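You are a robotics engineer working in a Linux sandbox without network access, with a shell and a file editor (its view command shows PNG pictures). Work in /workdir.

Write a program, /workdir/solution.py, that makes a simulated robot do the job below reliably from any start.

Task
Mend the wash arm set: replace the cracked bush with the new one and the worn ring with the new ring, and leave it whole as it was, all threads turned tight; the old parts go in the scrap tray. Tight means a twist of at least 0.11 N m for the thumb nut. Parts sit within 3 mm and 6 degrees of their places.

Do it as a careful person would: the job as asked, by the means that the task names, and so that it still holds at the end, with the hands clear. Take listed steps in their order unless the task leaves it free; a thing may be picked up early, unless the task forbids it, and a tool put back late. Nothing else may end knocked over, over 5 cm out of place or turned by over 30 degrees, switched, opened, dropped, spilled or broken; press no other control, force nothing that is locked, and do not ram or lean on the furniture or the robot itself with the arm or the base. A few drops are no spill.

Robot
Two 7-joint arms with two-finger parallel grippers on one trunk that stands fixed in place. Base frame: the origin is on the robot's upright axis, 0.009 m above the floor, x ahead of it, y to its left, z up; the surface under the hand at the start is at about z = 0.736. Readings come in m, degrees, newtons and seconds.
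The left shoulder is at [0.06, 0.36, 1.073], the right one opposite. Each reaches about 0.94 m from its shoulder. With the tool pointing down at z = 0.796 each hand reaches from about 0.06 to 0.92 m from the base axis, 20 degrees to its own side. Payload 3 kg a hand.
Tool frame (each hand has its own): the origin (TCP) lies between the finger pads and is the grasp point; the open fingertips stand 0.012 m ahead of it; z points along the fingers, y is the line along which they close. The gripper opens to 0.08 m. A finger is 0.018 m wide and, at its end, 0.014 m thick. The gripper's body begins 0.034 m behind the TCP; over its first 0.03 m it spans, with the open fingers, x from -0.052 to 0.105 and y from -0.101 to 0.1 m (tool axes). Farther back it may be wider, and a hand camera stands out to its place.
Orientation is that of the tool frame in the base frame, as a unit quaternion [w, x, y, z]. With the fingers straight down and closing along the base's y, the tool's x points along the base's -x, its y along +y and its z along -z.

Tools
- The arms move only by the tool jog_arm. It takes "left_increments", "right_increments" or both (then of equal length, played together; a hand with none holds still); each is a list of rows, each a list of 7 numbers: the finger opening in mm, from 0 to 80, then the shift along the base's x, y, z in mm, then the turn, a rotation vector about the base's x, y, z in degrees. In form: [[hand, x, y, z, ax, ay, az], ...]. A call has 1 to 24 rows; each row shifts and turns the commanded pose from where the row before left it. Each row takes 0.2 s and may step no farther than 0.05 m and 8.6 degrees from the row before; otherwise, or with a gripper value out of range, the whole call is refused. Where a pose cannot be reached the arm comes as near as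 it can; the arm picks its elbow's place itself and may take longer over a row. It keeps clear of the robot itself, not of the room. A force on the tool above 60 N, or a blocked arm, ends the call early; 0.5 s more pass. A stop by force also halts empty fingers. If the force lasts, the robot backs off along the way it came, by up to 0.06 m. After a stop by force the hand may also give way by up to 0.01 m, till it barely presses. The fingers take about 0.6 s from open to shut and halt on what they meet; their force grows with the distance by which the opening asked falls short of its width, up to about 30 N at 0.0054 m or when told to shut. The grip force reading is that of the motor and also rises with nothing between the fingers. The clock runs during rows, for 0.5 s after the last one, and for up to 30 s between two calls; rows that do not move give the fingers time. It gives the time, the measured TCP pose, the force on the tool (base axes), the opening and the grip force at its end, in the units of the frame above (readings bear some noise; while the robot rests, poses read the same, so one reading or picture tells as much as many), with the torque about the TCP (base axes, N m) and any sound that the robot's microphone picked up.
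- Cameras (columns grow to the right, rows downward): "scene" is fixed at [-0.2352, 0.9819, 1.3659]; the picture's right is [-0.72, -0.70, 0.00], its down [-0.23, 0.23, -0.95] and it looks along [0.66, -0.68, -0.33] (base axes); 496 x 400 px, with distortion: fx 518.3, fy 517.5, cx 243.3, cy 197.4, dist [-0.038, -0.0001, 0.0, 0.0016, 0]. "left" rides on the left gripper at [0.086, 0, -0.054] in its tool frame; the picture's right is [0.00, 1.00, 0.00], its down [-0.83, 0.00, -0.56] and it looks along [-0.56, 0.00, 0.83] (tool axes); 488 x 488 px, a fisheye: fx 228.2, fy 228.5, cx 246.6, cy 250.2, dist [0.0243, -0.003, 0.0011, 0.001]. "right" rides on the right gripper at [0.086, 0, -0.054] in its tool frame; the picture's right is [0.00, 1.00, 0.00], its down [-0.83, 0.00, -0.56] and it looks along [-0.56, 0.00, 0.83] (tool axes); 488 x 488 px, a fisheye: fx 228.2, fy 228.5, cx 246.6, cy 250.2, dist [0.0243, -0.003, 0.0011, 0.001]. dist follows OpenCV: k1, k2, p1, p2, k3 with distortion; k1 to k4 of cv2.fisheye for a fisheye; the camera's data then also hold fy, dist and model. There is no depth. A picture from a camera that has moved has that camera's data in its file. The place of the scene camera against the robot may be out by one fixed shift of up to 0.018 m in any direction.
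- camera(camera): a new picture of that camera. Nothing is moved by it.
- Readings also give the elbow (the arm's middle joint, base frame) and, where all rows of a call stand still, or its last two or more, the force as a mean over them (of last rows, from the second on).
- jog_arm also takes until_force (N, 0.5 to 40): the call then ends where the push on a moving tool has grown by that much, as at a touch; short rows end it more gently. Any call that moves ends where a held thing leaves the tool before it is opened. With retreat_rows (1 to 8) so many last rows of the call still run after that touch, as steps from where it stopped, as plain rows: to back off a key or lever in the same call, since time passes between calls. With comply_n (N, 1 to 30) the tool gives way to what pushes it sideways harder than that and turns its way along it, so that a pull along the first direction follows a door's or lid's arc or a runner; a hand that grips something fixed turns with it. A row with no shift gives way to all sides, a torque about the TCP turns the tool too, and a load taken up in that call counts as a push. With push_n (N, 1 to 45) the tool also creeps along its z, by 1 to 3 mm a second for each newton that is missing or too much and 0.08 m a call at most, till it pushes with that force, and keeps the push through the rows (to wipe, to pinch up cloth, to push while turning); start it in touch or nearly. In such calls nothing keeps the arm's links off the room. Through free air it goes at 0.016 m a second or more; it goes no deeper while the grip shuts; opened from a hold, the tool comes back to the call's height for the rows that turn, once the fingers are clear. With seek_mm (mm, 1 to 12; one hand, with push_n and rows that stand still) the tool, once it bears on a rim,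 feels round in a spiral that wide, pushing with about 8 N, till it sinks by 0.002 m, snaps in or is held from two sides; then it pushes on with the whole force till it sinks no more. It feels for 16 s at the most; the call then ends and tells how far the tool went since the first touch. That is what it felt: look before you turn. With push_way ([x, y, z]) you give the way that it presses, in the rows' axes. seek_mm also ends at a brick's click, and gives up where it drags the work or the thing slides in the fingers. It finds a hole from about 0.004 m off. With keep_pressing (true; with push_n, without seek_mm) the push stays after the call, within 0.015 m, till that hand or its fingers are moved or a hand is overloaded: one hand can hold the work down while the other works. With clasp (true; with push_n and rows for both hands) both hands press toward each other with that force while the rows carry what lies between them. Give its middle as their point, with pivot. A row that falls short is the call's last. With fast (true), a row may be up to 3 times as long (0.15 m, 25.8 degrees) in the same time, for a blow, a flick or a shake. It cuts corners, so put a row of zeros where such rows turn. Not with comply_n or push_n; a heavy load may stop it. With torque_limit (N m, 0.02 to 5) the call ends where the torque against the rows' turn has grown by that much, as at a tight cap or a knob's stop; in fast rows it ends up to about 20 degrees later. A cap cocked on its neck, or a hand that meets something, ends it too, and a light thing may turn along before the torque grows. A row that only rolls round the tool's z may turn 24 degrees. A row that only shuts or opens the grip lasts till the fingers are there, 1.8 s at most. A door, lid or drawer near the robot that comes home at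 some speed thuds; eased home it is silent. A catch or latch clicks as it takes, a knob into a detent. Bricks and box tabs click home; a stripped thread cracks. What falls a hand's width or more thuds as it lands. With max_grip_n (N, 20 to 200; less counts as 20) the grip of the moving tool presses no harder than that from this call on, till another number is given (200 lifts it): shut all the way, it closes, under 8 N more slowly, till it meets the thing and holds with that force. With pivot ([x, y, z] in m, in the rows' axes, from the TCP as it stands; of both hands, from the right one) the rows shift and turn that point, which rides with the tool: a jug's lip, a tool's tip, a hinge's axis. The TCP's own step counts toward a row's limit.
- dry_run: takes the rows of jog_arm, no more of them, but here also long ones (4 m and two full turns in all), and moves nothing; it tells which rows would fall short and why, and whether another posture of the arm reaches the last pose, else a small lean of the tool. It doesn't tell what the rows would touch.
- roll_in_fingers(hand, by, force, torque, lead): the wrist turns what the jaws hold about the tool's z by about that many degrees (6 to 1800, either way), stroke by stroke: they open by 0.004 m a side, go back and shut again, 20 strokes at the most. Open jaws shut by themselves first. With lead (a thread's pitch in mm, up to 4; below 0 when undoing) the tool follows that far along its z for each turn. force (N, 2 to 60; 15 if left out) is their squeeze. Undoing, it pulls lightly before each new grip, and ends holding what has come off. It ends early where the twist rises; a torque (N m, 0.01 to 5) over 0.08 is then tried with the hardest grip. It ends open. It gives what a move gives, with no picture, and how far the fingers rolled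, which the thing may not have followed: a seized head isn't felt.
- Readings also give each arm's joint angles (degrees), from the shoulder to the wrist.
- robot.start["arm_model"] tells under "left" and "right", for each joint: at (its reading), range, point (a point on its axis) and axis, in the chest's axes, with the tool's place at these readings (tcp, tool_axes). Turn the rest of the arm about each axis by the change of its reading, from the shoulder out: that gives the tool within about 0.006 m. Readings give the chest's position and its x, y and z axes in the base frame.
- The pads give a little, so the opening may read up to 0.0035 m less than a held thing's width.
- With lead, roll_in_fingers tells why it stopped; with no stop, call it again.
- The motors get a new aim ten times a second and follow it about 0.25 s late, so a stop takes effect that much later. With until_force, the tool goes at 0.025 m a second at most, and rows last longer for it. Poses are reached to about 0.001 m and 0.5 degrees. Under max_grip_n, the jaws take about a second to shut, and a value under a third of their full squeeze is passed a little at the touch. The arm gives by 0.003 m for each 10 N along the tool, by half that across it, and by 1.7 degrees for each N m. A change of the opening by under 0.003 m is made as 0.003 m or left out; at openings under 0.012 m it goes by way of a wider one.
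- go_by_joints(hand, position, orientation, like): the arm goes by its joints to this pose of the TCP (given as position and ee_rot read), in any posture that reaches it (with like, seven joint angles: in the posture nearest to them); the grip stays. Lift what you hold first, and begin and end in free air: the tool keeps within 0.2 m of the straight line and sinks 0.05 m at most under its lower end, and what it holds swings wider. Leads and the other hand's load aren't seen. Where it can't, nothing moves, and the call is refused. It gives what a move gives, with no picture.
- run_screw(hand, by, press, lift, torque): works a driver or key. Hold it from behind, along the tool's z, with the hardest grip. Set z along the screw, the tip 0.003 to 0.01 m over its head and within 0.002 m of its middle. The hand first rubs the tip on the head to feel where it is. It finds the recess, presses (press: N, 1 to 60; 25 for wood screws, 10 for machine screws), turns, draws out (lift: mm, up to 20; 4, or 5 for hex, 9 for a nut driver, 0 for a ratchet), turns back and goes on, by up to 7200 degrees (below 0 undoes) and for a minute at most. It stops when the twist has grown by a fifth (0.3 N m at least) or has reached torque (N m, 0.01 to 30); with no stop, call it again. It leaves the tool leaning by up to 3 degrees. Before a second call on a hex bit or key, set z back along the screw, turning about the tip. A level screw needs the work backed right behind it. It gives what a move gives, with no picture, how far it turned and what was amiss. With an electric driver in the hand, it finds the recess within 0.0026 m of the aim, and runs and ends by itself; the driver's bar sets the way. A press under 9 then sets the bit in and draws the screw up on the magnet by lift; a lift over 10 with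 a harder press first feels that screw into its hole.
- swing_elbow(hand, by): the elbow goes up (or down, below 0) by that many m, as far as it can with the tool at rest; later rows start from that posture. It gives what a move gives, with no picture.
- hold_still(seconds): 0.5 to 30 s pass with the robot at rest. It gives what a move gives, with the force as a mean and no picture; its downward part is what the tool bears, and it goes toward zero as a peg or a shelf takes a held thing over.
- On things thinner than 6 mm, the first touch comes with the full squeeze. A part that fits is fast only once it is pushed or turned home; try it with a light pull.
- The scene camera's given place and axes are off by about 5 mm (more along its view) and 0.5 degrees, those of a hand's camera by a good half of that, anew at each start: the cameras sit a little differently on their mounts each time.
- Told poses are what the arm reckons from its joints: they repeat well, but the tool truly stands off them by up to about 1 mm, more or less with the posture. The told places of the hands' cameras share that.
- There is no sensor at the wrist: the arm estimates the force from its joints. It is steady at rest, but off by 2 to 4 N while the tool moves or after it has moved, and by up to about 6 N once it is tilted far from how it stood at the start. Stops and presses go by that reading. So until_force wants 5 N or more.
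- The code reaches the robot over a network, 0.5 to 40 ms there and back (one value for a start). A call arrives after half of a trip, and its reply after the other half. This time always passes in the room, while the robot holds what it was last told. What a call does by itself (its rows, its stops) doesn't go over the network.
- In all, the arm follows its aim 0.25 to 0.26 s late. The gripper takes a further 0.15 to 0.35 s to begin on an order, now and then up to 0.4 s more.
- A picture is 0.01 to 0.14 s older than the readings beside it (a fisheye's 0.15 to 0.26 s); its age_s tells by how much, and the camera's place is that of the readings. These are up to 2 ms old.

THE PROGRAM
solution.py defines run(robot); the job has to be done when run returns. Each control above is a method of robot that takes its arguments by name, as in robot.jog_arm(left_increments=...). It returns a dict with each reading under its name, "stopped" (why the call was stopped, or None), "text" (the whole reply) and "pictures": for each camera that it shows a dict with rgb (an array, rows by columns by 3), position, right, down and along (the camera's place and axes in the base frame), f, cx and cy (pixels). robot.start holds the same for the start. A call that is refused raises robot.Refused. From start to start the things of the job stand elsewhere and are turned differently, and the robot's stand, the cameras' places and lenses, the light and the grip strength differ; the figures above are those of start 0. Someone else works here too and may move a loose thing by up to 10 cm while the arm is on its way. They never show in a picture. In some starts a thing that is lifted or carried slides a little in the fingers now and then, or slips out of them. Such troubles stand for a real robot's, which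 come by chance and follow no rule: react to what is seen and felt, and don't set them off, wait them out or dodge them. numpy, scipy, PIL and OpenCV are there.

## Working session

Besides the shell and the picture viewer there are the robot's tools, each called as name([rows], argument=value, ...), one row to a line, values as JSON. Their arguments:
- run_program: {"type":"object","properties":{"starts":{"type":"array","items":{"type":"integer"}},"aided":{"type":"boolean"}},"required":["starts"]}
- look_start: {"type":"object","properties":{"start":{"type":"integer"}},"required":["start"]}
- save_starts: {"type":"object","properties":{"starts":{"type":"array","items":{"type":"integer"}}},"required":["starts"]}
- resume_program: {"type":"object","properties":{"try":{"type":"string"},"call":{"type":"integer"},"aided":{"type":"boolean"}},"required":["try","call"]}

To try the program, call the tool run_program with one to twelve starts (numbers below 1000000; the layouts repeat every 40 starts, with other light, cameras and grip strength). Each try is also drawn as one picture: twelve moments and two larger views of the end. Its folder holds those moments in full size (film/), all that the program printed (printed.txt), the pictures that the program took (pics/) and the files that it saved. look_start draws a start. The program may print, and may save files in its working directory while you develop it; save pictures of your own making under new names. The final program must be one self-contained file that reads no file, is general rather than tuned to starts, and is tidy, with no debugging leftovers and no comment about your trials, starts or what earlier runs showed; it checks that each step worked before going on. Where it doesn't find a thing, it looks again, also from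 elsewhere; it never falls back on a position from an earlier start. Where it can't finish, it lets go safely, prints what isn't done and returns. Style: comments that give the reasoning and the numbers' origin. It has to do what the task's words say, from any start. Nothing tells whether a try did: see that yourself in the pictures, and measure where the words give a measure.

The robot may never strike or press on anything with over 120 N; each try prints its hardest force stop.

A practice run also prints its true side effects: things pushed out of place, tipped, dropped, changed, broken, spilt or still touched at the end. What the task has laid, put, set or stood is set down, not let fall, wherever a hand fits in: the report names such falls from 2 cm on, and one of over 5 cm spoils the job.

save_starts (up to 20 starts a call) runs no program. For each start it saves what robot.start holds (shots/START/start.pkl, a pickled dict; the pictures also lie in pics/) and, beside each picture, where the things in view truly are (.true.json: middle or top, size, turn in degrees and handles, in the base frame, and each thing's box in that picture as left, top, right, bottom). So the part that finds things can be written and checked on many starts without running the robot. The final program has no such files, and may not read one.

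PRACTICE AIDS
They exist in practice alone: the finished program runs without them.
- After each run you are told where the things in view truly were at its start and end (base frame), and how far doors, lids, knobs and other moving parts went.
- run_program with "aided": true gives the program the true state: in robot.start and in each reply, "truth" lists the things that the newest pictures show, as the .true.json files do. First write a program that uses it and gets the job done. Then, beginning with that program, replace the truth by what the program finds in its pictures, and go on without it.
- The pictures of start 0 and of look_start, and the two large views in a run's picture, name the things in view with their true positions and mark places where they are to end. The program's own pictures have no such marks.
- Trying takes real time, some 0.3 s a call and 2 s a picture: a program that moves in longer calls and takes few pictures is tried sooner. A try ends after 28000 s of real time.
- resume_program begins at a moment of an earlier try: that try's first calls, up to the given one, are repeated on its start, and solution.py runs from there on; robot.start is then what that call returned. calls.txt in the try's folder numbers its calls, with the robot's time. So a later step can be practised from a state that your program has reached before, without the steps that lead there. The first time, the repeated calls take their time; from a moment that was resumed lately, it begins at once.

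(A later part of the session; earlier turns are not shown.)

```bash
cd /workdir; sed -n 520,1200p dev/sol.py
```

```text
    seen = view.tool.inverse() @ found.pose
    return np.append(seen.p, turn_vector(seen.R)) if found.match > 0.7 else None


def find_board(views, height):
    """The board's pose (origin in the middle of its top), from a rough height; or None."""
    green = False
    for view in views:
        points, colours, seen = view.plan(np.array([650, 0, height]), 750, 5)
        green = green | (seen & is_green(colours))
    green = cv2.morphologyEx(np.uint8(green), cv2.MORPH_OPEN, np.ones((3, 3)))
    count, labels, stats, _ = cv2.connectedComponentsWithStats(green)
    edges, fits = rectangle(*BOARD, 0, 12), []
    for label in 1 + np.argsort(-stats[1:, cv2.CC_STAT_AREA])[:2]:
        middle, _, angle = cv2.minAreaRect(np.float32(points[labels == label][:, :2]))
        fits.append(fit(views, lambda eye: edges, upright((*middle, height), wrap(angle, 90)),
                        (20, 20, 20, 0, 0, 5), reaches=(16, 12, 8, 5, 3)))
    best = max(fits, key=lambda found: found.match, default=None)
    return best.pose if best and best.match > 0.35 else None


# ---------------------------------------------------------------------------------
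# Motion
# ---------------------------------------------------------------------------------

@dataclass(frozen=True)
class Aim:
    """A place of the TCP. Upright, the camera looks along yaw; lean lifts the camera's side."""
    p: np.ndarray
    yaw: float
    lean: float = 0

    @property
    def tool(self):
        return Pose(self.p, turn(z=self.yaw) @ turn(y=self.lean + 180))

    def at(self, z):
        return replace(self, p=np.append(self.p[:2], z))

    def raised(self, by):
        return self.at(self.p[2] + by)


class Hand:
    """One arm: its latest readings, what it holds, and its moves."""

    def __init__(self, robot, side):
        self.robot, self.side = robot, side
        self.sign = 1 if side == "left" else -1
        self.shoulder = np.array([60.0, 360 * self.sign, 0])
        self.jaws = 80            # the opening asked for
        self.part = None          # what it holds
        self.hold = None          # that part's pose in tool axes
        self.resting = False
        self.mount = Pose()
        self.sightings = []       # of the fingers, for the mount
        self.read(robot.start)

    def read(self, reply):
        w, x, y, z = reply[f"{self.side}_ee_rot"]
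        self.tool = Pose(1000 * np.array(reply[f"{self.side}_position"]), Rotation.from_quat([x, y, z, w]).as_matrix())
        self.opening = 1000 * reply[f"{self.side}_opening"]
        self.stopped = reply.get("stopped") or ""
        if self.part:
            self.part.pose = self.tool @ self.hold
            if self.opening < self.part.width - 6:     # the pads give by 3.5 at most
                part, self.part = self.part, None
                raise Mishap(f"the {part.name} slipped out of the fingers")

    def yaw_at(self, p, roll):
        """The yaw at p with the wrist rolled so far from the arm's line; it rolls from -219 to 109."""
        out = p - self.shoulder
        return np.degrees(np.arctan2(out[1], out[0])) + self.sign * roll

    @property
    def aim(self):
        middle = self.yaw_at(self.tool.p, -55)
        yaw = middle + wrap(self.tool.yaw - middle)
        x, _, z = turn(z=-yaw) @ self.tool.R[:, 2]
        return Aim(self.tool.p, yaw, np.degrees(np.arctan2(-x, -z)))

    def view(self, picture):
        """A picture of this hand's camera as a View; the first few also calibrate the mount."""
        view = View(picture, self.tool, self.opening, Pose())
        if len(self.sightings) < 4 and self.opening > 50:
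            sighting = sight_fingers(view)
            if sighting is not None:
                self.sightings.append(sighting)
                self.mount = Pose().nudged(np.median(self.sightings, 0)).inverse()
        view.set_mount(self.mount)
        return view

    def look(self):
        time.sleep(SETTLE)
        return self.view(self.robot.camera(camera=self.side)["pictures"][self.side])

    def rows(self, route, step, swing):
        """Rows through the aims of a route, none longer than step or turning more than swing."""
        rows, start, last = [], self.aim, self.tool
        for end in route:
            count = 1 + int(max(np.linalg.norm(end.p - start.p) / step,
                                np.hypot(end.yaw - start.yaw, end.lean - start.lean) / swing,
                                np.linalg.norm(turn_vector(start.tool.R @ last.R.T)) / 0.5))
            askew = turn_vector(last.R @ start.tool.R.T)
            for share in np.arange(1, count + 1) / count:
                tool = Aim(start.p + share * (end.p - start.p), start.yaw + share * (end.yaw - start.yaw),
                           start.lean + share * (end.lean - start.lean)).tool
                tool.R = turn(*(1 - share) * askew) @ tool.R
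                rows.append([self.jaws, *(tool.p - last.p), *turn_vector(tool.R @ last.R.T)])
                last = tool
            start = end
        return np.array(rows).tolist()

    def can_reach(self, route):
        rows = self.rows(route, 200, 30)
        reply = self.robot.dry_run(**{f"{self.side}_increments": rows[:24]})
        return "every row is in reach" in reply["text"]

    def jog(self, rows, **options):
        self.resting = False
        self.read(self.robot.jog_arm(**{f"{self.side}_increments": np.array(rows, float).tolist()}, **options))

    def go(self, *route, step=42):
        """Through free air."""
        rows = self.rows(route, step, 8)
        for first in range(0, len(rows), 24):
            self.jog(rows[first:first + 24])
            if self.stopped:
                raise Mishap(f"the {self.side} hand was stopped: {self.stopped}")
        if np.linalg.norm(self.tool.p - route[-1].p) > 5:
            raise Mishap(f"the {self.side} hand fell short")

    def feel(self, *route, force=TOUCH):
        """Slowly, up to a touch. Tells whether there was one."""
        self.jog(self.rows(route, 20, 4), until_force=force)
        return bool(self.stopped)

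    def set_jaws(self, opening):
        self.jaws = opening
        self.jog([[opening, 0, 0, 0, 0, 0, 0]])

    def grasp(self, part):
        self.set_jaws(0)
        if not -4 < self.opening - part.width < 2:
            raise Mishap(f"the jaws shut to {self.opening:.0f} mm, not on the {part.name}")
        self.take(part)

    def take(self, part):
        """Note that the part is held. The jaws centre what they grip by its middle."""
        pose = part.pose if part.long else part.pose.nudged((0, 0, 0, 0, 0, self.tool.yaw - part.pose.yaw))
        if abs(wrap(pose.yaw - self.tool.yaw)) > 90:
            pose = pose.nudged((0, 0, 0, 0, 0, 180))
        self.part, self.hold = part, self.tool.inverse() @ pose
        if not part.back:
            self.hold.p[1] = 0

    def release(self, room):
        part, self.part = self.part, None
        self.set_jaws(part.width + room)

    def roll(self, opening, by, rise, **options):
        """Set the jaws, then roll about the upright, in rows of the 24 degrees allowed for that."""
        self.jaws, count = opening, int(abs(by) / 23.9) + 1
        self.jog([[opening, 0, 0, 0, 0, 0, 0]] + [[opening, 0, 0, rise / count, 0, 0, by / count]] * count, **options)


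# ---------------------------------------------------------------------------------
# The work place: where things are, and where there is room
# ---------------------------------------------------------------------------------

class Bench:
    def __init__(self, board):
        self.board = board
        self.stand, self.tray = make_stand(), make_tray()
        self.nut, self.rinse_arm, self.wash_arm = make_nut(), make_rinse_arm(), make_wash_arm()
        self.old_bush = make_bush("cracked bush", (0.24, -0.5, -0.1))
        self.old_ring = make_ring("worn ring", (0.09, -0.4, 0.15))
        self.new_bush = make_bush("new bush", (0, 0, 0.4))
        self.new_ring = make_ring("new ring", (-0.38, 0.35, -0.15))
        self.things = [self.stand, self.tray, self.nut, self.rinse_arm, self.wash_arm,
                       self.old_bush, self.old_ring, self.new_bush, self.new_ring]
        self.stack = []           # the parts on the spindle, from the foot up

    def floor(self, p):
        """The height of the tray's floor, the board or the table under p."""
        if self.in_tray(p):
            return self.board.p[2] + TRAY_FLOOR
        return self.board.p[2] - BOARD_THICKNESS * (abs(self.board.local(p)[:2]) > BOARD).any()

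    def in_tray(self, p):
        return bool(self.tray.pose) and (abs(self.tray.pose.local(p)[:2]) < (55, 40)).all()

    def seat(self, part):
        return self.stand.pose @ Pose(part.seat * UP)

    def move_stand(self, pose):
        for part in self.stack:
            part.pose = pose @ self.stand.pose.inverse() @ part.pose
        self.stand.pose = pose

    def blockers(self, *but):
        return [(thing.pose, thing.solids) for thing in self.things if thing.pose and thing not in but]

    def gap(self, points, blockers):
        """The least distance of points to the blockers and to what is off limits."""
        return min(solid.gap(upright(pose.p, pose.yaw).local(points))
                   for pose, solids in [*blockers, (self.board, OFF_LIMITS)] for solid in solids)

    def confirm(self, view, thing, guesses, play):
        """The best fit from any of the guesses that agrees in edges and colour, or None."""
        best, best_score, blockers = None, 0, self.blockers(thing)
        for guess in guesses:
            found = fit([view], thing.outline, guess, play, thing.solids, blockers)
            patch = found.pose.world(thing.patch)
            patch = patch[view.sees(patch, blockers)]
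            if found.visible > 0.3 and len(patch):
                likeness = view.likeness(sample(view.log, view.project(patch)), thing.colour).mean()
                score = found.match + 0.3 * likeness
                if found.match > 0.4 and likeness > 0.25 and score > best_score:
                    best, best_score = found.pose, score
        return best

    def locate(self, view, thing, radius=130):
        """Update a thing that stands on the board or the table; tells whether it was found.

        It is sought where it was, then within radius: it may have been moved by 100.
        """
        if isinstance(thing, Part):
            # Small parts may lie tipped on the board's edge.
            play = (5, 5, 2, 2, 2, 5) if thing.long else (5, 5, 2, 8, 8, 0)
        else:
            play = (5, 5, 0, 0, 0, 5)
        pose = thing.pose and self.confirm(view, thing, [thing.pose], play)
        if not pose:
            centre = np.append((thing.pose or self.board).p[:2], self.board.p[2])
            guesses = view.candidates(thing, centre, radius)
            if isinstance(thing, Part):
                for guess in guesses:
                    ray = guess.world(thing.patch.mean(0)) - view.camera.p
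                    guess.p += ray * (self.floor(guess.p) - guess.p[2]) / ray[2]
            pose = self.confirm(view, thing, guesses, play)
        if pose and thing is self.stand:
            # Either end of the stand will do as its x; keep to the one it had.
            yaw = (thing.pose or pose).yaw
            self.move_stand(upright(pose.p, yaw + wrap(pose.yaw - yaw, 180)))
        elif pose:
            thing.pose = pose
        return bool(pose)

    def locate_on_spindle(self, view, part, heights):
        """Update a part that is on the spindle, with its foot at about one of the heights."""
        yaws = [0, -8, 8, -16, 16] if part.long else [0]
        turned = wrap(part.pose.yaw - self.stand.pose.yaw, 180)
        guesses = [self.stand.pose @ upright(height * UP, turned + yaw) for height in heights for yaw in yaws]
        # The bores have 1 mm of play on the spindle.
        pose = self.confirm(view, part, guesses, (0.5, 0.5, 2, 0, 0, 5 * part.long))
        if pose and apart(pose.p, self.stand.pose.p) < 6:
            part.pose = pose
            return True
        return False

    def refresh(self, view, *but):
        """Keep up with all that lies in plain view."""
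        for thing in self.things:
            if thing.pose and thing not in self.stack and thing not in but:
                if view.sees(thing.pose.world(thing.patch), self.blockers(thing, *self.stack)).mean() > 0.8:
                    self.locate(view, thing)


# ---------------------------------------------------------------------------------
# The job
# ---------------------------------------------------------------------------------

class Job:
    def __init__(self, robot):
        self.robot = robot
        self.hands = [Hand(robot, "left"), Hand(robot, "right")]
        self.bench = None
        self.main = None          # the hand that works at the spindle

    def steps(self):
        return [
            ("find the set, the new parts and the tray", self.survey),
            ("take the thumb nut off", lambda: self.lay_aside(self.bench.nut)),
            ("take the rinse arm off", lambda: self.lay_aside(self.bench.rinse_arm)),
            ("put the worn ring in the tray", lambda: self.scrap(self.bench.old_ring)),
            ("take the wash arm off", lambda: self.lay_aside(self.bench.wash_arm)),
            ("put the cracked bush in the tray", lambda: self.scrap(self.bench.old_bush)),
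            ("fit the new bush", lambda: self.mount(self.bench.new_bush)),
            ("lay the new ring ready", lambda: self.lay_ready(self.bench.new_ring)),
            ("put the wash arm back", lambda: self.mount(self.bench.wash_arm)),
            ("fit the new ring", lambda: self.mount(self.bench.new_ring)),
            ("put the rinse arm back", lambda: self.mount(self.bench.rinse_arm)),
            ("screw the thumb nut on tight", lambda: self.mount(self.bench.nut)),
            ("check that the rinse arm is still in line", lambda: self.line_up(self.bench.rinse_arm)),
        ]

    # ----- getting about

    @property
    def carry(self):
        return self.bench.board.p[2] + CARRY

    def along_board(self, hand):
        """The yaw at which the hand's camera is on its own side and looks along the board."""
        return self.bench.board.yaw - 90 * hand.sign

    def route(self, hand, aim):
        """Up, over and to the aim at carrying height or above."""
        start, aim = hand.aim, aim.at(max(aim.p[2], self.carry))
        route = [start.at(self.carry)] if start.p[2] < self.carry - 3 else []

        def drawn_in(point):
            # Upright, the tool reaches 800; leaning it has to start well inside that.
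            out = (point.p - hand.shoulder) * min(1, 700 / apart(point.p, hand.shoulder))
            return Aim(hand.shoulder + out, point.yaw).at(self.carry + 10)

        if start.lean > LEAN / 2 > aim.lean:
            route.append(drawn_in(start))
        elif start.lean < LEAN / 2 < aim.lean:
            route.append(drawn_in(aim))
        elif hand.part and hand.part.long and abs(aim.yaw - start.yaw) > 10:
< truncated lines 323-402 >
...   if found.match < 0.5 or not hand.sightings:
            raise Stuck("the views of the set do not agree")
        hand.mount, hand.sightings = views[-1].mount, hand.sightings * 4
        bench.board.p[2] = found.pose.p[2]
        bench.move_stand(found.pose)
        return views

    def search(self, thing):
        """Look for a thing from one place after another, beginning near where it was."""
        bench = self.bench
        spots = list(bench.board.world(grid([-180, -20], [-250, 0, 250], [CARRY + 50])))
        if thing.pose:
            spots.sort(key=lambda spot: apart(spot, thing.pose.p))
        for roll in (0, -90):
            for spot in spots:
                hand = min(self.hands, key=lambda hand: apart(hand.shoulder, spot) + 150 * hand.resting)
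                aim = Aim(spot, bench.board.yaw + roll * hand.sign)
                if self.first_in_reach([(hand, aim)]):
                    self.travel(hand, aim)
                    if bench.locate(hand.look(), thing, 480):
                        return
        raise Stuck(f"the {thing.name} is not to be found")

    def look_at_stand(self, hand):
        view = hand.look()
        if not self.bench.locate(view, self.bench.stand):
            raise Mishap("the stand is not where it was")
        return view

    def check_hold(self, hand, view):
        """Measure the held part in the fingers: between flat pads it can only slide and pitch."""
        part = hand.part
        play = (3, 0.3, 3, 0.5, 8, 1.5 * part.long)
        tipped = [hand.tool @ Pose(sink * UP, turn(y=pitch)) @ hand.hold
                  for pitch in (0, -8, 8, -16, 16) for sink in (0, 4)]
        pose = self.bench.confirm(view, part, tipped, play)
        if pose:
            part.pose, hand.hold = pose, hand.tool.inverse() @ pose
        return bool(pose)

    def recover(self, part):
        """After a mishap: lay down what is still held, draw back and find the part again."""
        bench = self.bench
        hand = next((hand for hand in self.hands if not hand.resting), self.main)
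        if hand.part:
            self.lift(hand)
            self.lay_down(hand, self.main, part.lean)
            return
        hand.set_jaws(max(hand.jaws, part.width + 12))
        hand.go(hand.aim.at(max(self.carry, hand.tool.p[2])))
        view = hand.look()
        if not bench.locate(view, bench.stand) and apart(part.pose.p, bench.stand.pose.p) < 60:
            self.search(bench.stand)
        if part in bench.stack:
            bench.stack.remove(part)
        if apart(part.pose.p, bench.stand.pose.p) < 60:
            self.travel(self.main, Aim(bench.stand.pose.p, self.along_board(self.main)))
            view = self.look_at_stand(self.main)
            if bench.locate_on_spindle(view, part, np.arange(part.seat, 135, 6)):
                bench.stack.append(part)
                return
        part.pose = upright((*part.pose.p[:2], bench.floor(part.pose.p)), part.pose.yaw)
        if not bench.locate(view, part):
            self.search(part)

    # ----- choosing grips and places

    def grips(self, hand, part, pose, lean, room, blockers):
        """Aims at which the hand holds the part at pose, as (cost, aim), the best first.

        room is how much wider than the part the jaws will open there.
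        """
        if lean:
            # The leaning tool has to point outward, and the wrist is at its limit straight out.
            yaws = hand.yaw_at(pose.p, np.array([-135, -150, -120, -165, -195, -210, -180, -105]))
            costs = np.arange(len(yaws)) / 4
        elif part.long:
            held = hand.part.pose.yaw - hand.tool.yaw if hand.part else 0
            yaws, costs = [self.along_board(hand) + wrap(pose.yaw - held - self.along_board(hand), 180)], [0]
        else:
            yaws = self.along_board(hand) + np.arange(-180, 181, 15)
            yaws = yaws[abs(yaws - hand.yaw_at(pose.p, -55)) < 135]
            costs = abs(yaws - (self.along_board(hand) if hand is self.main else 0)) / 90
        if hand.part and abs(hand.aim.lean - lean) < 5:
            offset = hand.hold.p
        else:
            # Leaning, the TCP stays 3 short of the bore, which keeps the palm 10 off the spindle.
            offset = Aim(np.zeros(3), 0, lean).tool.local((-3 if lean else part.back, 0, -part.grip))
        options = []
        for yaw, cost in zip(yaws, costs):
            aim = Aim(pose.p - Aim(pose.p, yaw, lean).tool.R @ offset, yaw, lean)
            if 300 < apart(aim.p, hand.shoulder) < (900 if lean else 820):
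                gap = self.bench.gap(aim.tool.world(hand_points(part.width + room)), blockers)
                if gap > MARGIN:
                    options.append((cost + max(0, 12 - gap) / 4, aim))
        return sorted(options, key=lambda option: option[0])

    def spindle_grips(self, part, pose):
        """Aims for a part on the spindle; the grips are made to clear the stand and the stack."""
        blockers = self.bench.blockers(part, self.bench.stand, *self.bench.stack)
        return [aim for _, aim in self.grips(self.main, part, pose, part.lean, 20, blockers)]

    def with_arms_on(self, part):
        """The blockers as they will be when the part's turn comes to go on the spindle."""
        bench = self.bench
        return bench.blockers(part) + [(bench.seat(arm), arm.solids)
                                       for arm in (bench.wash_arm, bench.rinse_arm) if arm.seat < part.seat]

    def free_places(self, hand, taker, lean):
        """Yields (hand, aim) to lay the held part on the board, where taker can grip it at that lean."""
        bench, part = self.bench, hand.part
        body = np.vstack([solid.points() for solid in part.solids])
        inside = BOARD - abs(body[:, 1::-1]).max(0) - 2
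        spots = bench.board.world(grid(np.arange(-inside[0], 80, 12), np.arange(-inside[1], inside[1], 20), [0]))
        stretch = np.maximum(apart(spots, hand.shoulder), apart(spots, taker.shoulder))
        costs = apart(spots, part.pose.p) + apart(spots, bench.stand.pose.p) + 5 * np.maximum(0, stretch - 720)
        if part is bench.nut:           # the strip before the stand is the only one long enough for the arms
            costs += 1000 * (abs(bench.board.local(spots)[:, 1]) < 260)
        if part is bench.rinse_arm:     # and the thin arm leaves room there for the wide one
            costs += 6 * bench.board.local(spots)[:, 0]
        now, later = bench.blockers(part), self.with_arms_on(part)
        for wanted in (30, 18, 8):      # 30 lets a finger in between it and its neighbours
            for spot in spots[np.argsort(costs)][np.sort(costs) < np.inf][stretch[np.argsort(costs)] < 785]:
                pose = upright(spot, bench.board.yaw + 90)
                if bench.gap(pose.world(body), later) > wanted and self.grips(taker, part, pose, lean, 20, later):
                    for _, aim in self.grips(hand, part, pose, LEAN * (hand.aim.lean > LEAN / 2), 12, now)[:2]:
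                        yield hand, aim

    def tray_places(self, hand):
        """(hand, aim) to lay the held part in the tray, the best first."""
        bench, part = self.bench, hand.part
        body, blockers, options = part.solids[0].points(), bench.blockers(part), []
        for x, y in grid(np.arange(-36, 37, 12), [-12, 0, 12]):
            pose = bench.tray.pose @ Pose((x, y, TRAY_FLOOR))
            gap = bench.gap(pose.world(body), blockers)
            if gap > MARGIN:
                # The ring comes first and goes to one end, so that the bush has room.
                cost = max(0, 10 - gap) / 4 - (abs(x) / 10 if part is bench.old_ring else 0)
                options += [(cost + more, aim) for more, aim in self.grips(hand, part, pose, 0, 8, blockers)[:1]]
        return [(hand, aim) for _, aim in sorted(options, key=lambda option: option[0])[:6]]

    # ----- gripping and setting down

    def reach_for(self, part):
        """Bring the main hand's open jaws round a part on the spindle."""
        bench, hand = self.bench, self.main
        option = self.first_in_reach((hand, aim) for aim in self.spindle_grips(part, part.pose))
        if not option:
            raise Stuck(f"the {part.name} on the spindle is out of reach")
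        aim, before = option[1], part.pose
        hand.jaws = part.width + 20
        self.travel(hand, aim)
        view = self.look_at_stand(hand)
        bench.refresh(view, bench.stand)
        if apart(before.p, part.pose.p) > 10:
            raise Mishap("the stand has been moved")
        if not bench.locate_on_spindle(view, part, [part.pose.p[2] - bench.board.p[2]]):
            raise Mishap(f"the {part.name} is not seen on the spindle")
        if abs(part.pose.p[2] - bench.seat(part).p[2]) < 4:
            part.pose.p = bench.seat(part).p
        aim = min(self.spindle_grips(part, part.pose), key=lambda new: abs(new.yaw - aim.yaw), default=aim)
        self.descend(hand, aim, 10)

    def descend(self, hand, aim, slowly):
        """Straight down to a grip, feeling the way over the last stretch."""
        above = [aim.at(hand.tool.p[2])] if apart(aim.p, hand.tool.p) > 2 else []
        hand.go(*above, aim.raised(slowly), step=25)
        if hand.feel(aim) and hand.tool.p[2] > aim.p[2] + 3:
            raise Mishap("the hand met something on its way down")

    def lift(self, hand):
        """Raise the held part to carrying height; along the spindle so gently that the stand stays."""
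        part, stand = hand.part, self.bench.stand.pose
        if apart(part.pose.p, stand.p) < 10:
            for _ in range(3):
                clear = hand.aim.raised(max(1, stand.p[2] + 124 - part.pose.p[2]))    # past the shaft, 121 high
                if not hand.feel(clear, force=12):
                    break
            else:
                hand.release(12)
                raise Mishap(f"the {part.name} binds on the spindle")
        hand.go(hand.aim.at(self.carry), step=30)

    def pick_up(self, part, taker, lean):
        """Take a part from wherever it is, by taker at that lean if it can; gives the hand that has it."""
        bench = self.bench
        if part in bench.stack:
            if part is bench.nut:
                self.unscrew()
            else:
                self.reach_for(part)
                self.main.grasp(part)
            bench.stack.remove(part)
            self.lift(self.main)
            return self.main

        other, blockers = self.hands[taker is self.hands[0]], bench.blockers(part)
        ways = [(taker, lean)] * (part.pose.tilt < 8) + [(taker, 0), (other, 0), (taker, LEAN), (other, LEAN)]
        option = self.first_in_reach(
            (hand, aim, room) for hand, lean in dict.fromkeys(ways) if not (lean and part.long) for room in (20, 10)
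            for _, aim in self.grips(hand, part, part.pose, lean, room, blockers)[:5])
        if not option:
            raise Stuck(f"neither hand can get at the {part.name}")
        hand, aim, room = option
        hand.jaws = part.width + room
        self.travel(hand, aim)
        for height in (None, CLOSE_LOOK):
            if height:
                hand.go(aim.raised(height), step=30)
            view, before = hand.look(), part.pose
            if not height:
                bench.refresh(view, part)
            if not bench.locate(view, part) or apart(before.p, part.pose.p) > 15:
                raise Mishap(f"the {part.name} is not where it was")
            if part.pose.tilt < 5 and abs(part.pose.p[2] - bench.floor(part.pose.p)) < 2:
                flat = upright((*part.pose.p[:2], bench.floor(part.pose.p)), part.pose.yaw)
                part.pose = bench.confirm(view, part, [flat], (3, 3, 0.3, 0, 0, 3 * part.long)) or flat
            aims = [new for _, new in self.grips(hand, part, part.pose, aim.lean, room, bench.blockers(part))]
            aim = next((new for new in aims if abs(new.yaw - aim.yaw) < 7), None)
            if not aim:
                raise Mishap(f"the way to the {part.name} has changed")
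        self.descend(hand, aim, part.height + 2)
        hand.grasp(part)
        self.lift(hand)
        return hand

    def set_down(self, hand, aim, room):
        """Lower the held part till it stands, and let go."""
        part = hand.part
        sag = np.ptp((np.vstack([solid.points() for solid in part.solids]) @ part.pose.R.T)[:, 2]) - part.height
        hand.go(aim.raised(14 + sag), step=30)
        for _ in range(2):      # the first stop may come from the force estimate's own error
            if hand.feel(aim.raised(-8)) and hand.tool.p[2] < aim.p[2] + 4 + sag:
                break
        else:
            raise Mishap(f"the {part.name} did not come to stand at the height expected")
        hand.release(room)
        part.pose = upright((*part.pose.p[:2], self.bench.floor(part.pose.p)), part.pose.yaw)
        hand.go(aim.at(self.carry))
        if not self.bench.locate(hand.look(), part):
            raise Mishap(f"the {part.name} is not where it was laid")

    def carry_to(self, hand, places, room):
        """Set the held part down at the first of places(); tells whether any was in reach."""
        bench, part = self.bench, hand.part
        for _ in range(ATTEMPTS):
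            option = self.first_in_reach(option for option, _ in zip(places(), range(30)))
            if not option:
                return False
            self.travel(hand, option[1])
            view, before = hand.look(), bench.blockers(part)
            self.check_hold(hand, view)
            bench.refresh(view, part)
            if all(apart(old.p, new.p) < 2 + apart(new.p, hand.tool.p) / 25
                   for (old, _), (new, _) in zip(before, bench.blockers(part))):
                foot = bench.floor(part.pose.p)
                self.set_down(hand, option[1].at(hand.tool.p[2] + foot - part.pose.p[2]), room)
                return True
        raise Stuck("things do not stay in their places")

    def lay_down(self, hand, taker, lean):
        if not self.carry_to(hand, lambda: self.free_places(hand, taker, lean), 12):
            raise Stuck(f"there is no room to lay the {hand.part.name} down")

    def thread(self, part):
        """Lower the held part over the spindle till it bears; tells whether its hold allowed that."""
        bench, hand = self.bench, self.main
        # The nut bears on the start of its thread, 8 over its seat.
        foot = part.seat + 8 * (part is bench.nut)

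        def seated(yaw):
            aims = self.spindle_grips(part, bench.stand.pose @ Pose(foot * UP))
            if part is bench.nut:
                aim = Aim(bench.stand.pose.p + foot * UP, self.stroke_ends()[1])
                aims = [replace(aim, p=aim.p - aim.tool.R @ hand.hold.p)]
            return aims if yaw is None else min(aims, key=lambda aim: abs(aim.yaw - yaw))

        option = self.first_in_reach((hand, aim) for aim in seated(None))
        if not option:
            raise Stuck("the spindle is out of reach")
```

```bash
cd /workdir; sed -n 838,925p dev/sol.py
```

```text
            route.append(drawn_in(start))
        elif start.lean < LEAN / 2 < aim.lean:
            route.append(drawn_in(aim))
        elif hand.part and hand.part.long and abs(aim.yaw - start.yaw) > 10:
            route.append(replace(start.at(self.carry), yaw=aim.yaw))     # swing it where it lay
        return route + [aim]

    def rest(self, hand):
        """Out to the hand's own side, 300 over the board, clear of the work and the other arm."""
        if not hand.resting:
            hand.go(*self.route(hand, Aim(np.array([400, 530 * hand.sign, self.carry + 134]), 0)))
            hand.resting = True

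    def travel(self, hand, aim):
        for other in self.hands:
            if other is not hand:
                self.rest(other)
        hand.go(*self.route(hand, aim))

    def first_in_reach(self, options):
        """The first (hand, aim, ...) that the arm can follow all the way down to, or None."""
        for option in options:
            hand, aim = option[:2]
            for other in self.hands:
                if other is not hand:
                    self.rest(other)
            if hand.can_reach(self.route(hand, aim) + [aim]):
                return option
        return None

    # ----- looking

    def survey(self):
        views = [hand.view(self.robot.start["pictures"][hand.side]) for hand in self.hands]
        for x in (500, 620, 400, None):
            # The table is told to be at about 736; the fit finds the board's true height.
            board = find_board(views, 750)
            if board:
                self.bench = bench = Bench(board)
                views.sort(key=lambda view: apart(view.camera.p, board.p))
                if any(bench.locate(view, bench.stand, 300) for view in views):
                    break
            if x is None:
                raise Stuck("the board with the stand is not to be seen")
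            for hand in self.hands:
                hand.go(Aim(np.array([x, 220 * hand.sign, 1080]), 0))
            views = [hand.look() for hand in self.hands]
        bench.stack = [bench.old_bush, bench.wash_arm, bench.old_ring, bench.rinse_arm, bench.nut]
        for part in bench.stack:
            part.pose = bench.seat(part)
        self.main = min(self.hands, key=lambda hand: apart(hand.shoulder, bench.stand.pose.p))
        views = self.calibrate() + views
        for thing in (bench.tray, bench.new_bush, bench.new_ring):
            if not any(bench.locate(view, thing, 480) for view in views):
                self.search(thing)

    def calibrate(self):
        """Look at the whole set from three sides, for its height and the turn of the camera's mount.

        The bores have 1 mm of play. The fingers tell the camera's place well enough for
        that, but not its pitch, which shows when opposite views have to agree.
        """
        bench, hand, views = self.bench, self.main, []
        stand, nut = bench.stand, bench.nut
        for _ in range(ATTEMPTS):
            before = stand.pose
            yaw = [bench.board.yaw, self.along_board(hand), self.stroke_ends()[0]][len(views)]
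            ahead = 0 if views else -70
            self.travel(hand, Aim(before.p + bench.board.R @ (ahead, 0, CARRY - ahead), yaw))
            view = hand.look()
            if not bench.locate(view, stand):
                self.search(stand)
            views = views + [view] if apart(before.p, stand.pose.p) < (5 if views else 30) else []
            if len(views) == 3:
                break
        else:
            raise Stuck("the stand does not stay in its place")

        def outline(eye):
            return np.vstack([stand.outline(eye), nut.outline(eye - nut.seat * UP) + (0, 0, nut.seat, 0, 0, 0)])

        found = fit(views, outline, stand.pose, (3, 3, 5, 0, 0, 2), blockers=bench.blockers(stand, nut),
                    reaches=(10, 8, 5, 3, 2), mount_play=(0.1, 0.1, 0.1, 0.3, 0.3, 0.3))
        if found.match < 0.5 or not hand.sightings:
            raise Stuck("the views of the set do not agree")
        hand.mount, hand.sightings = views[-1].mount, hand.sightings * 4
        bench.board.p[2] = found.pose.p[2]
        bench.move_stand(found.pose)
```

```bash
cd /workdir; sed -n 1198,1430p dev/sol.py; cat dev/o1.py; cat truth.py; cat dev/mont.py
```

```text
        option = self.first_in_reach((hand, aim) for aim in seated(None))
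        if not option:
            raise Stuck("the spindle is out of reach")
        aim = option[1]
        # The shaft's tapered end guides a bore that is up to 1.5 off; so much apart are the further tries.
        for miss in [(0, 0, 0)] * 2 + list(circle(1.5, 0, 6)[:, :3]):
            # From right above, the wash arm's blade would hide the stand.
            aside = bench.board.R @ (-60 * bool(part.back), 0, 0)
            self.travel(hand, replace(aim, p=aim.p + aside))
            if not self.check_hold(hand, self.look_at_stand(hand)) or part.pose.tilt > 4:
                return False
            before, aim = aim, seated(aim.yaw)
            if apart(before.p, aim.p) > 10:
                continue
            down = replace(aim, p=aim.p + miss)
            hand.go(down.at(self.carry), down.raised(137 - foot), step=25)      # the stud ends at 133
            hand.feel(down.raised(-3))
            if part.pose.p[2] < bench.board.p[2] + 115 and hand.tool.p[2] > down.p[2] + 2.5:
                hand.feel(replace(down, p=hand.tool.p).at(down.p[2] - 3), force=12)   # on the shaft, but rubbing
            if hand.tool.p[2] < down.p[2] + 2.5:
                return True
            self.lift(hand)
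        return False

    # ----- the nut

    def stroke_ends(self):
        """The yaws between which the wrist works the nut, the clockwise end first."""
        middle = self.main.yaw_at(self.bench.stand.pose.p, -55)
        return middle - STROKE / 2, middle + STROKE / 2

    def straddle_nut(self, yaw):
        """Measure stand and nut, and centre the open jaws on it; gives its height over its seat."""
        bench, hand, nut = self.bench, self.main, self.bench.nut
        before = bench.stand.pose
        view = self.look_at_stand(hand)
        if apart(before.p, bench.stand.pose.p) > 5:
            raise Mishap("the stand has moved")
        if not bench.locate_on_spindle(view, nut, [nut.pose.p[2] - bench.board.p[2]]):
            raise Mishap("the thumb nut is not seen on the spindle")
        aim = Aim(bench.stand.pose.p, yaw).at(nut.pose.p[2] + nut.grip)
        if hand.tool.p[2] > aim.p[2] + 10:
            self.descend(hand, aim, 16)
        elif apart(aim.p, hand.tool.p) > 0.6 or abs(aim.p[2] - hand.tool.p[2]) > 1.5:
            hand.go(aim)
        return nut.pose.p[2] - bench.seat(nut).p[2]

    def unscrew(self):
        """Turn the nut off its thread, in long strokes, and end holding it."""
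        bench, hand, nut = self.bench, self.main, self.bench.nut
        start, stand_yaw = self.stroke_ends()[0], bench.stand.pose.yaw
        hand.jaws = nut.width + 12
        self.travel(hand, Aim(bench.stand.pose.p, start))
        # The first stroke is short, to see that the nut gives before the loose stand does.
        for by in [20] + [STROKE] * 16:
            risen = self.straddle_nut(start)
            if abs(wrap(bench.stand.pose.yaw - stand_yaw)) > 12:
                raise Stuck("the stand turns along with the thumb nut")
            hand.roll(0, by, PITCH * by / 360)
            if abs(hand.opening - nut.width) > 4:
                raise Mishap("the jaws did not shut on the thumb nut")
            # The thread is 7.5 long. Near its end, a pull far under the stand's weight tells.
            gripped = hand.aim
            if risen > 5.8:
                if not hand.feel(gripped.raised(5), force=6):
                    nut.pose = upright(hand.tool.p - nut.grip * UP, hand.tool.yaw)
                    hand.take(nut)
                    return
                hand.go(gripped)
            hand.roll(nut.width + 12, start - hand.aim.yaw, 0)
        raise Stuck("the thumb nut does not come off")

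    def screw_on(self):
        """Run the nut down its thread and tighten it."""
        bench, hand, nut = self.bench, self.main, self.bench.nut
        start = self.stroke_ends()[1]
        if hand.part:
            # It bears on the stud; half a mm more presses it into the thread with 2 N.
            hand.roll(0, -STROKE, -PITCH * STROKE / 360 - 0.5)
            hand.part = None
            hand.roll(nut.width + 12, start - hand.aim.yaw, 0)
        else:
            hand.jaws = nut.width + 12
            self.travel(hand, Aim(bench.stand.pose.p, start))
        # Long strokes stop too late for a thread that comes tight, so they end 0.7 over the seat.
        for _ in range(14):
            by = min(STROKE, (self.straddle_nut(start) - 0.7) / PITCH * 360)
            if by < 60:
                break
            hand.roll(0, -by, -PITCH * by / 360, torque_limit=0.3)
            hand.roll(nut.width + 12, start - hand.aim.yaw, 0)
        else:
            raise Stuck("the thumb nut does not run down its thread")
        for _ in range(4):
            hand.read(self.robot.roll_in_fingers(hand=hand.side, by=360, force=30, torque=TIGHT, lead=PITCH))
            tight = "rose to the torque" in hand.stopped
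            hand.set_jaws(nut.width + 12)
            hand.go(replace(hand.aim, lean=0))
            if self.straddle_nut(hand.aim.yaw) < 1.5 and tight:
                return
        raise Stuck("the thumb nut does not come tight in its seat")

    # ----- the steps

    def persist(self, part, attempt):
        """Repeat attempt() till it tells that the part has arrived, recovering from mishaps."""
        upset = False
        for _ in range(ATTEMPTS):
            try:
                if upset:
                    self.recover(part)
                upset = False
                if attempt():
                    return
            except Mishap as mishap:
                print(f"Trying again: {mishap}.")
                upset = True
        raise Stuck(f"the {part.name} has not arrived after {ATTEMPTS} attempts")

    def lay_aside(self, part):
        def attempt():
            if part in self.bench.stack or self.bench.in_tray(part.pose.p):
                self.lay_down(self.pick_up(part, self.main, 0), self.main, 0)
            return True

        self.persist(part, attempt)

    def lay_ready(self, part):
        """Move a part that the main hand could not grip once the arms below it are on."""
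        def attempt():
            grips = self.grips(self.main, part, part.pose, part.lean, 20, self.with_arms_on(part))
            if not self.first_in_reach((self.main, aim) for _, aim in grips[:3]):
                self.lay_down(self.pick_up(part, self.main, part.lean), self.main, part.lean)
            return True

        self.persist(part, attempt)

    def scrap(self, part):
        bench = self.bench

        def attempt():
            if not bench.in_tray(part.pose.p):
                # Only the upright hand fits into the tray.
                taker = min(self.hands, key=lambda hand: apart(hand.shoulder, bench.tray.pose.p))
                hand = self.pick_up(part, taker, 0)
                if hand.aim.lean > LEAN / 2 or not self.carry_to(hand, lambda: self.tray_places(hand), 8):
                    self.lay_down(hand, taker, 0)
            return bench.in_tray(part.pose.p)

        self.persist(part, attempt)

    def mount(self, part):
        bench, main = self.bench, self.main

        def attempt():
            if part not in bench.stack or (part is not bench.nut and not self.is_seated(part)):
                hand = self.pick_up(part, main, part.lean)
                if hand is not main or abs(hand.aim.lean - part.lean) > 5 or not self.thread(part):
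                    self.lay_down(hand, main, part.lean)
                    return False
                bench.stack.append(part)
                if part is not bench.nut:
                    main.release(14)
            if part is bench.nut:
                self.screw_on()
            main.go(main.aim.at(self.carry), step=30)
            if not bench.locate_on_spindle(self.look_at_stand(main), part, [part.seat]):
                raise Mishap(f"the {part.name} is not seen in its seat")
            return self.is_seated(part)

        self.persist(part, attempt)
        if part.long:
            self.line_up(part)

    def is_seated(self, part):
        return abs(part.pose.p[2] - self.bench.seat(part).p[2]) < 3

    def line_up(self, arm):
        """Turn an arm on the spindle till it lies along the stand, to half the 6 degrees allowed."""
        bench, hand = self.bench, self.main

        def attempt():
            if not bench.locate_on_spindle(self.look_at_stand(hand), arm, [arm.seat]):
                raise Mishap(f"the {arm.name} is not seen in its seat")
            if abs(wrap(arm.pose.yaw - bench.stand.pose.yaw, 180)) < 3:
                return True
            self.reach_for(arm)
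            hand.grasp(arm)
            axis, start, off = bench.stand.pose.p, hand.aim, wrap(bench.stand.pose.yaw - arm.pose.yaw, 180)
            hand.feel(*(Aim(axis + turn(z=by) @ (start.p - axis), start.yaw + by) for by in np.linspace(0, off, 5)[1:]))
            hand.release(14)
            hand.go(hand.aim.at(self.carry), step=30)
            return False

        self.persist(arm, attempt)

    def withdraw(self):
        """Set down whatever is held, by touch, and take both hands away."""
        for hand in self.hands:
            try:
                if hand.part:
                    hand.feel(hand.aim.at(self.bench.board.p[2]))
                    hand.release(12)
            except Mishap as mishap:
                print(f"While letting go: {mishap}.")
            if self.bench and not hand.resting:
                if hand.jaws == 0:
                    hand.set_jaws(min(80, hand.opening + 12))
                try:
                    self.rest(hand)
                except Mishap as mishap:
                    print(f"While drawing back: {mishap}.")


def run(robot):
    job = Job(robot)
    steps = job.steps()
    try:
        while steps:
            steps[0][1]()
            steps.pop(0)
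        print("Done: the set is whole and tight, and the old parts are in the tray.")
    except (Stuck, Mishap, robot.Refused) as trouble:
        print(f"Stopped: {trouble}. Not done: {'; '.join(name for name, _ in steps)}.")
    job.withdraw()
"offline: start-picture perception on all saved starts"
import sys;sys.path.insert(0,'..')
from truth import *
import sol,time
from sol import *
np.set_printoptions(suppress=True,precision=1,linewidth=220)
class Fake:
    def __init__(s,n): s.start=start(n)
F=sol.fit;last=[]
def f2(*a,**k):
    r=F(*a,**k);last.append(r);return r
sol.fit=f2
for s in map(int,sys.argv[1:]) if sys.argv[1:] else range(40):
    t0=time.process_time();r=Fake(s);T=truth(s);H=[Hand(r,k) for k in('left','right')];last.clear()
    V=[h.view(r.start['pictures'][h.side]) for h in H];o=f'{s:2d} fing {last[0].match:.2f} {last[1].match:.2f}'
    S=upright(1000*np.array(T['cracked bush']['centre'])-[0,0,48],T['grey wash arm']['yaw']+90);last.clear()
    b=find_board(V,750)
    if not b: print(o,'NO BOARD',[l.match for l in last]);continue
    o+=f' board {S.local(b.p)+[30,0,0]} {b.yaw-S.yaw:.1f} '+'/'.join(f'{l.match:.2f}' for l in last);B=Bench(b);V.sort(key=lambda v:apart(v.camera.p,b.p))
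    for th,n,rad in((B.stand,'cracked bush',300),(B.tray,'scrap tray',480),(B.new_bush,'new bush',480),(B.new_ring,'new ring',480)):
        last.clear();k=next((i for i,v in enumerate(V) if B.locate(v,th,rad)),None);ms=sorted((l.match for l in last),reverse=True)
        if k is None: o+=f' | {th.name[-5:]} NONE {ms[0]:.2f}'
        elif n in T: o+=f" | {th.name[-5:]} v{k} {apart(th.pose.p,1000*np.array(T[n]['centre'])):.1f} {[l.match for l in last if apart(l.pose.p,th.pose.p)<.01][0]:.2f}"
        if th is B.stand and k is not None:
            B.stack=[B.old_bush,B.wash_arm,B.old_ring,B.rinse_arm,B.nut]
            for p in B.stack:p.pose=B.seat(p)
    print(o,f'{time.process_time()-t0:.1f}s')
import json,glob,pickle
def truth(s):
    T={}
    for f in glob.glob(f'/workdir/shots/{s}/pics/*.true.json'):
        for t in json.load(open(f))['things']:
            if 'centre' in t: T[t['name']]=t
    return T
def start(s): return pickle.load(open(f'/workdir/shots/{s}/start.pkl','rb'))
import sys,pickle,numpy as np,cv2
from PIL import Image
def load(f):
    if f.endswith('.pkl'):
        r=pickle.load(open(f,'rb')); return list(r['pictures'].values())[0]['rgb']
    return np.array(Image.open(f).convert('RGB'))
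def mont(ims,out,cols=3,scale=1,labels=None):
    h=max(i.shape[0] for i in ims);w=max(i.shape[1] for i in ims)
    h=int(h*scale);w=int(w*scale)
    rows=-(-len(ims)//cols)
    M=np.zeros((rows*h,cols*w,3),np.uint8)
    for k,i in enumerate(ims):
        i=cv2.resize(np.ascontiguousarray(i),(int(i.shape[1]*scale),int(i.shape[0]*scale)),interpolation=cv2.INTER_CUBIC if scale>=1 else cv2.INTER_AREA)
        if labels: cv2.putText(i,str(labels[k]),(3,14),0,0.45,(255,255,0),1)
        M[k//cols*h:k//cols*h+i.shape[0],k%cols*w:k%cols*w+i.shape[1]]=i
    Image.fromarray(M).save(out)
if __name__=='__main__':
    out,cols,scale=sys.argv[1],int(sys.argv[2]),float(sys.argv[3])
    mont([load(f)[::-1,::-1] if 'scene' not in f and 'film' not in f else load(f) for f in sys.argv[4:]],out,cols,scale,[f.split('/')[-1] for f in sys.argv[4:]])
```

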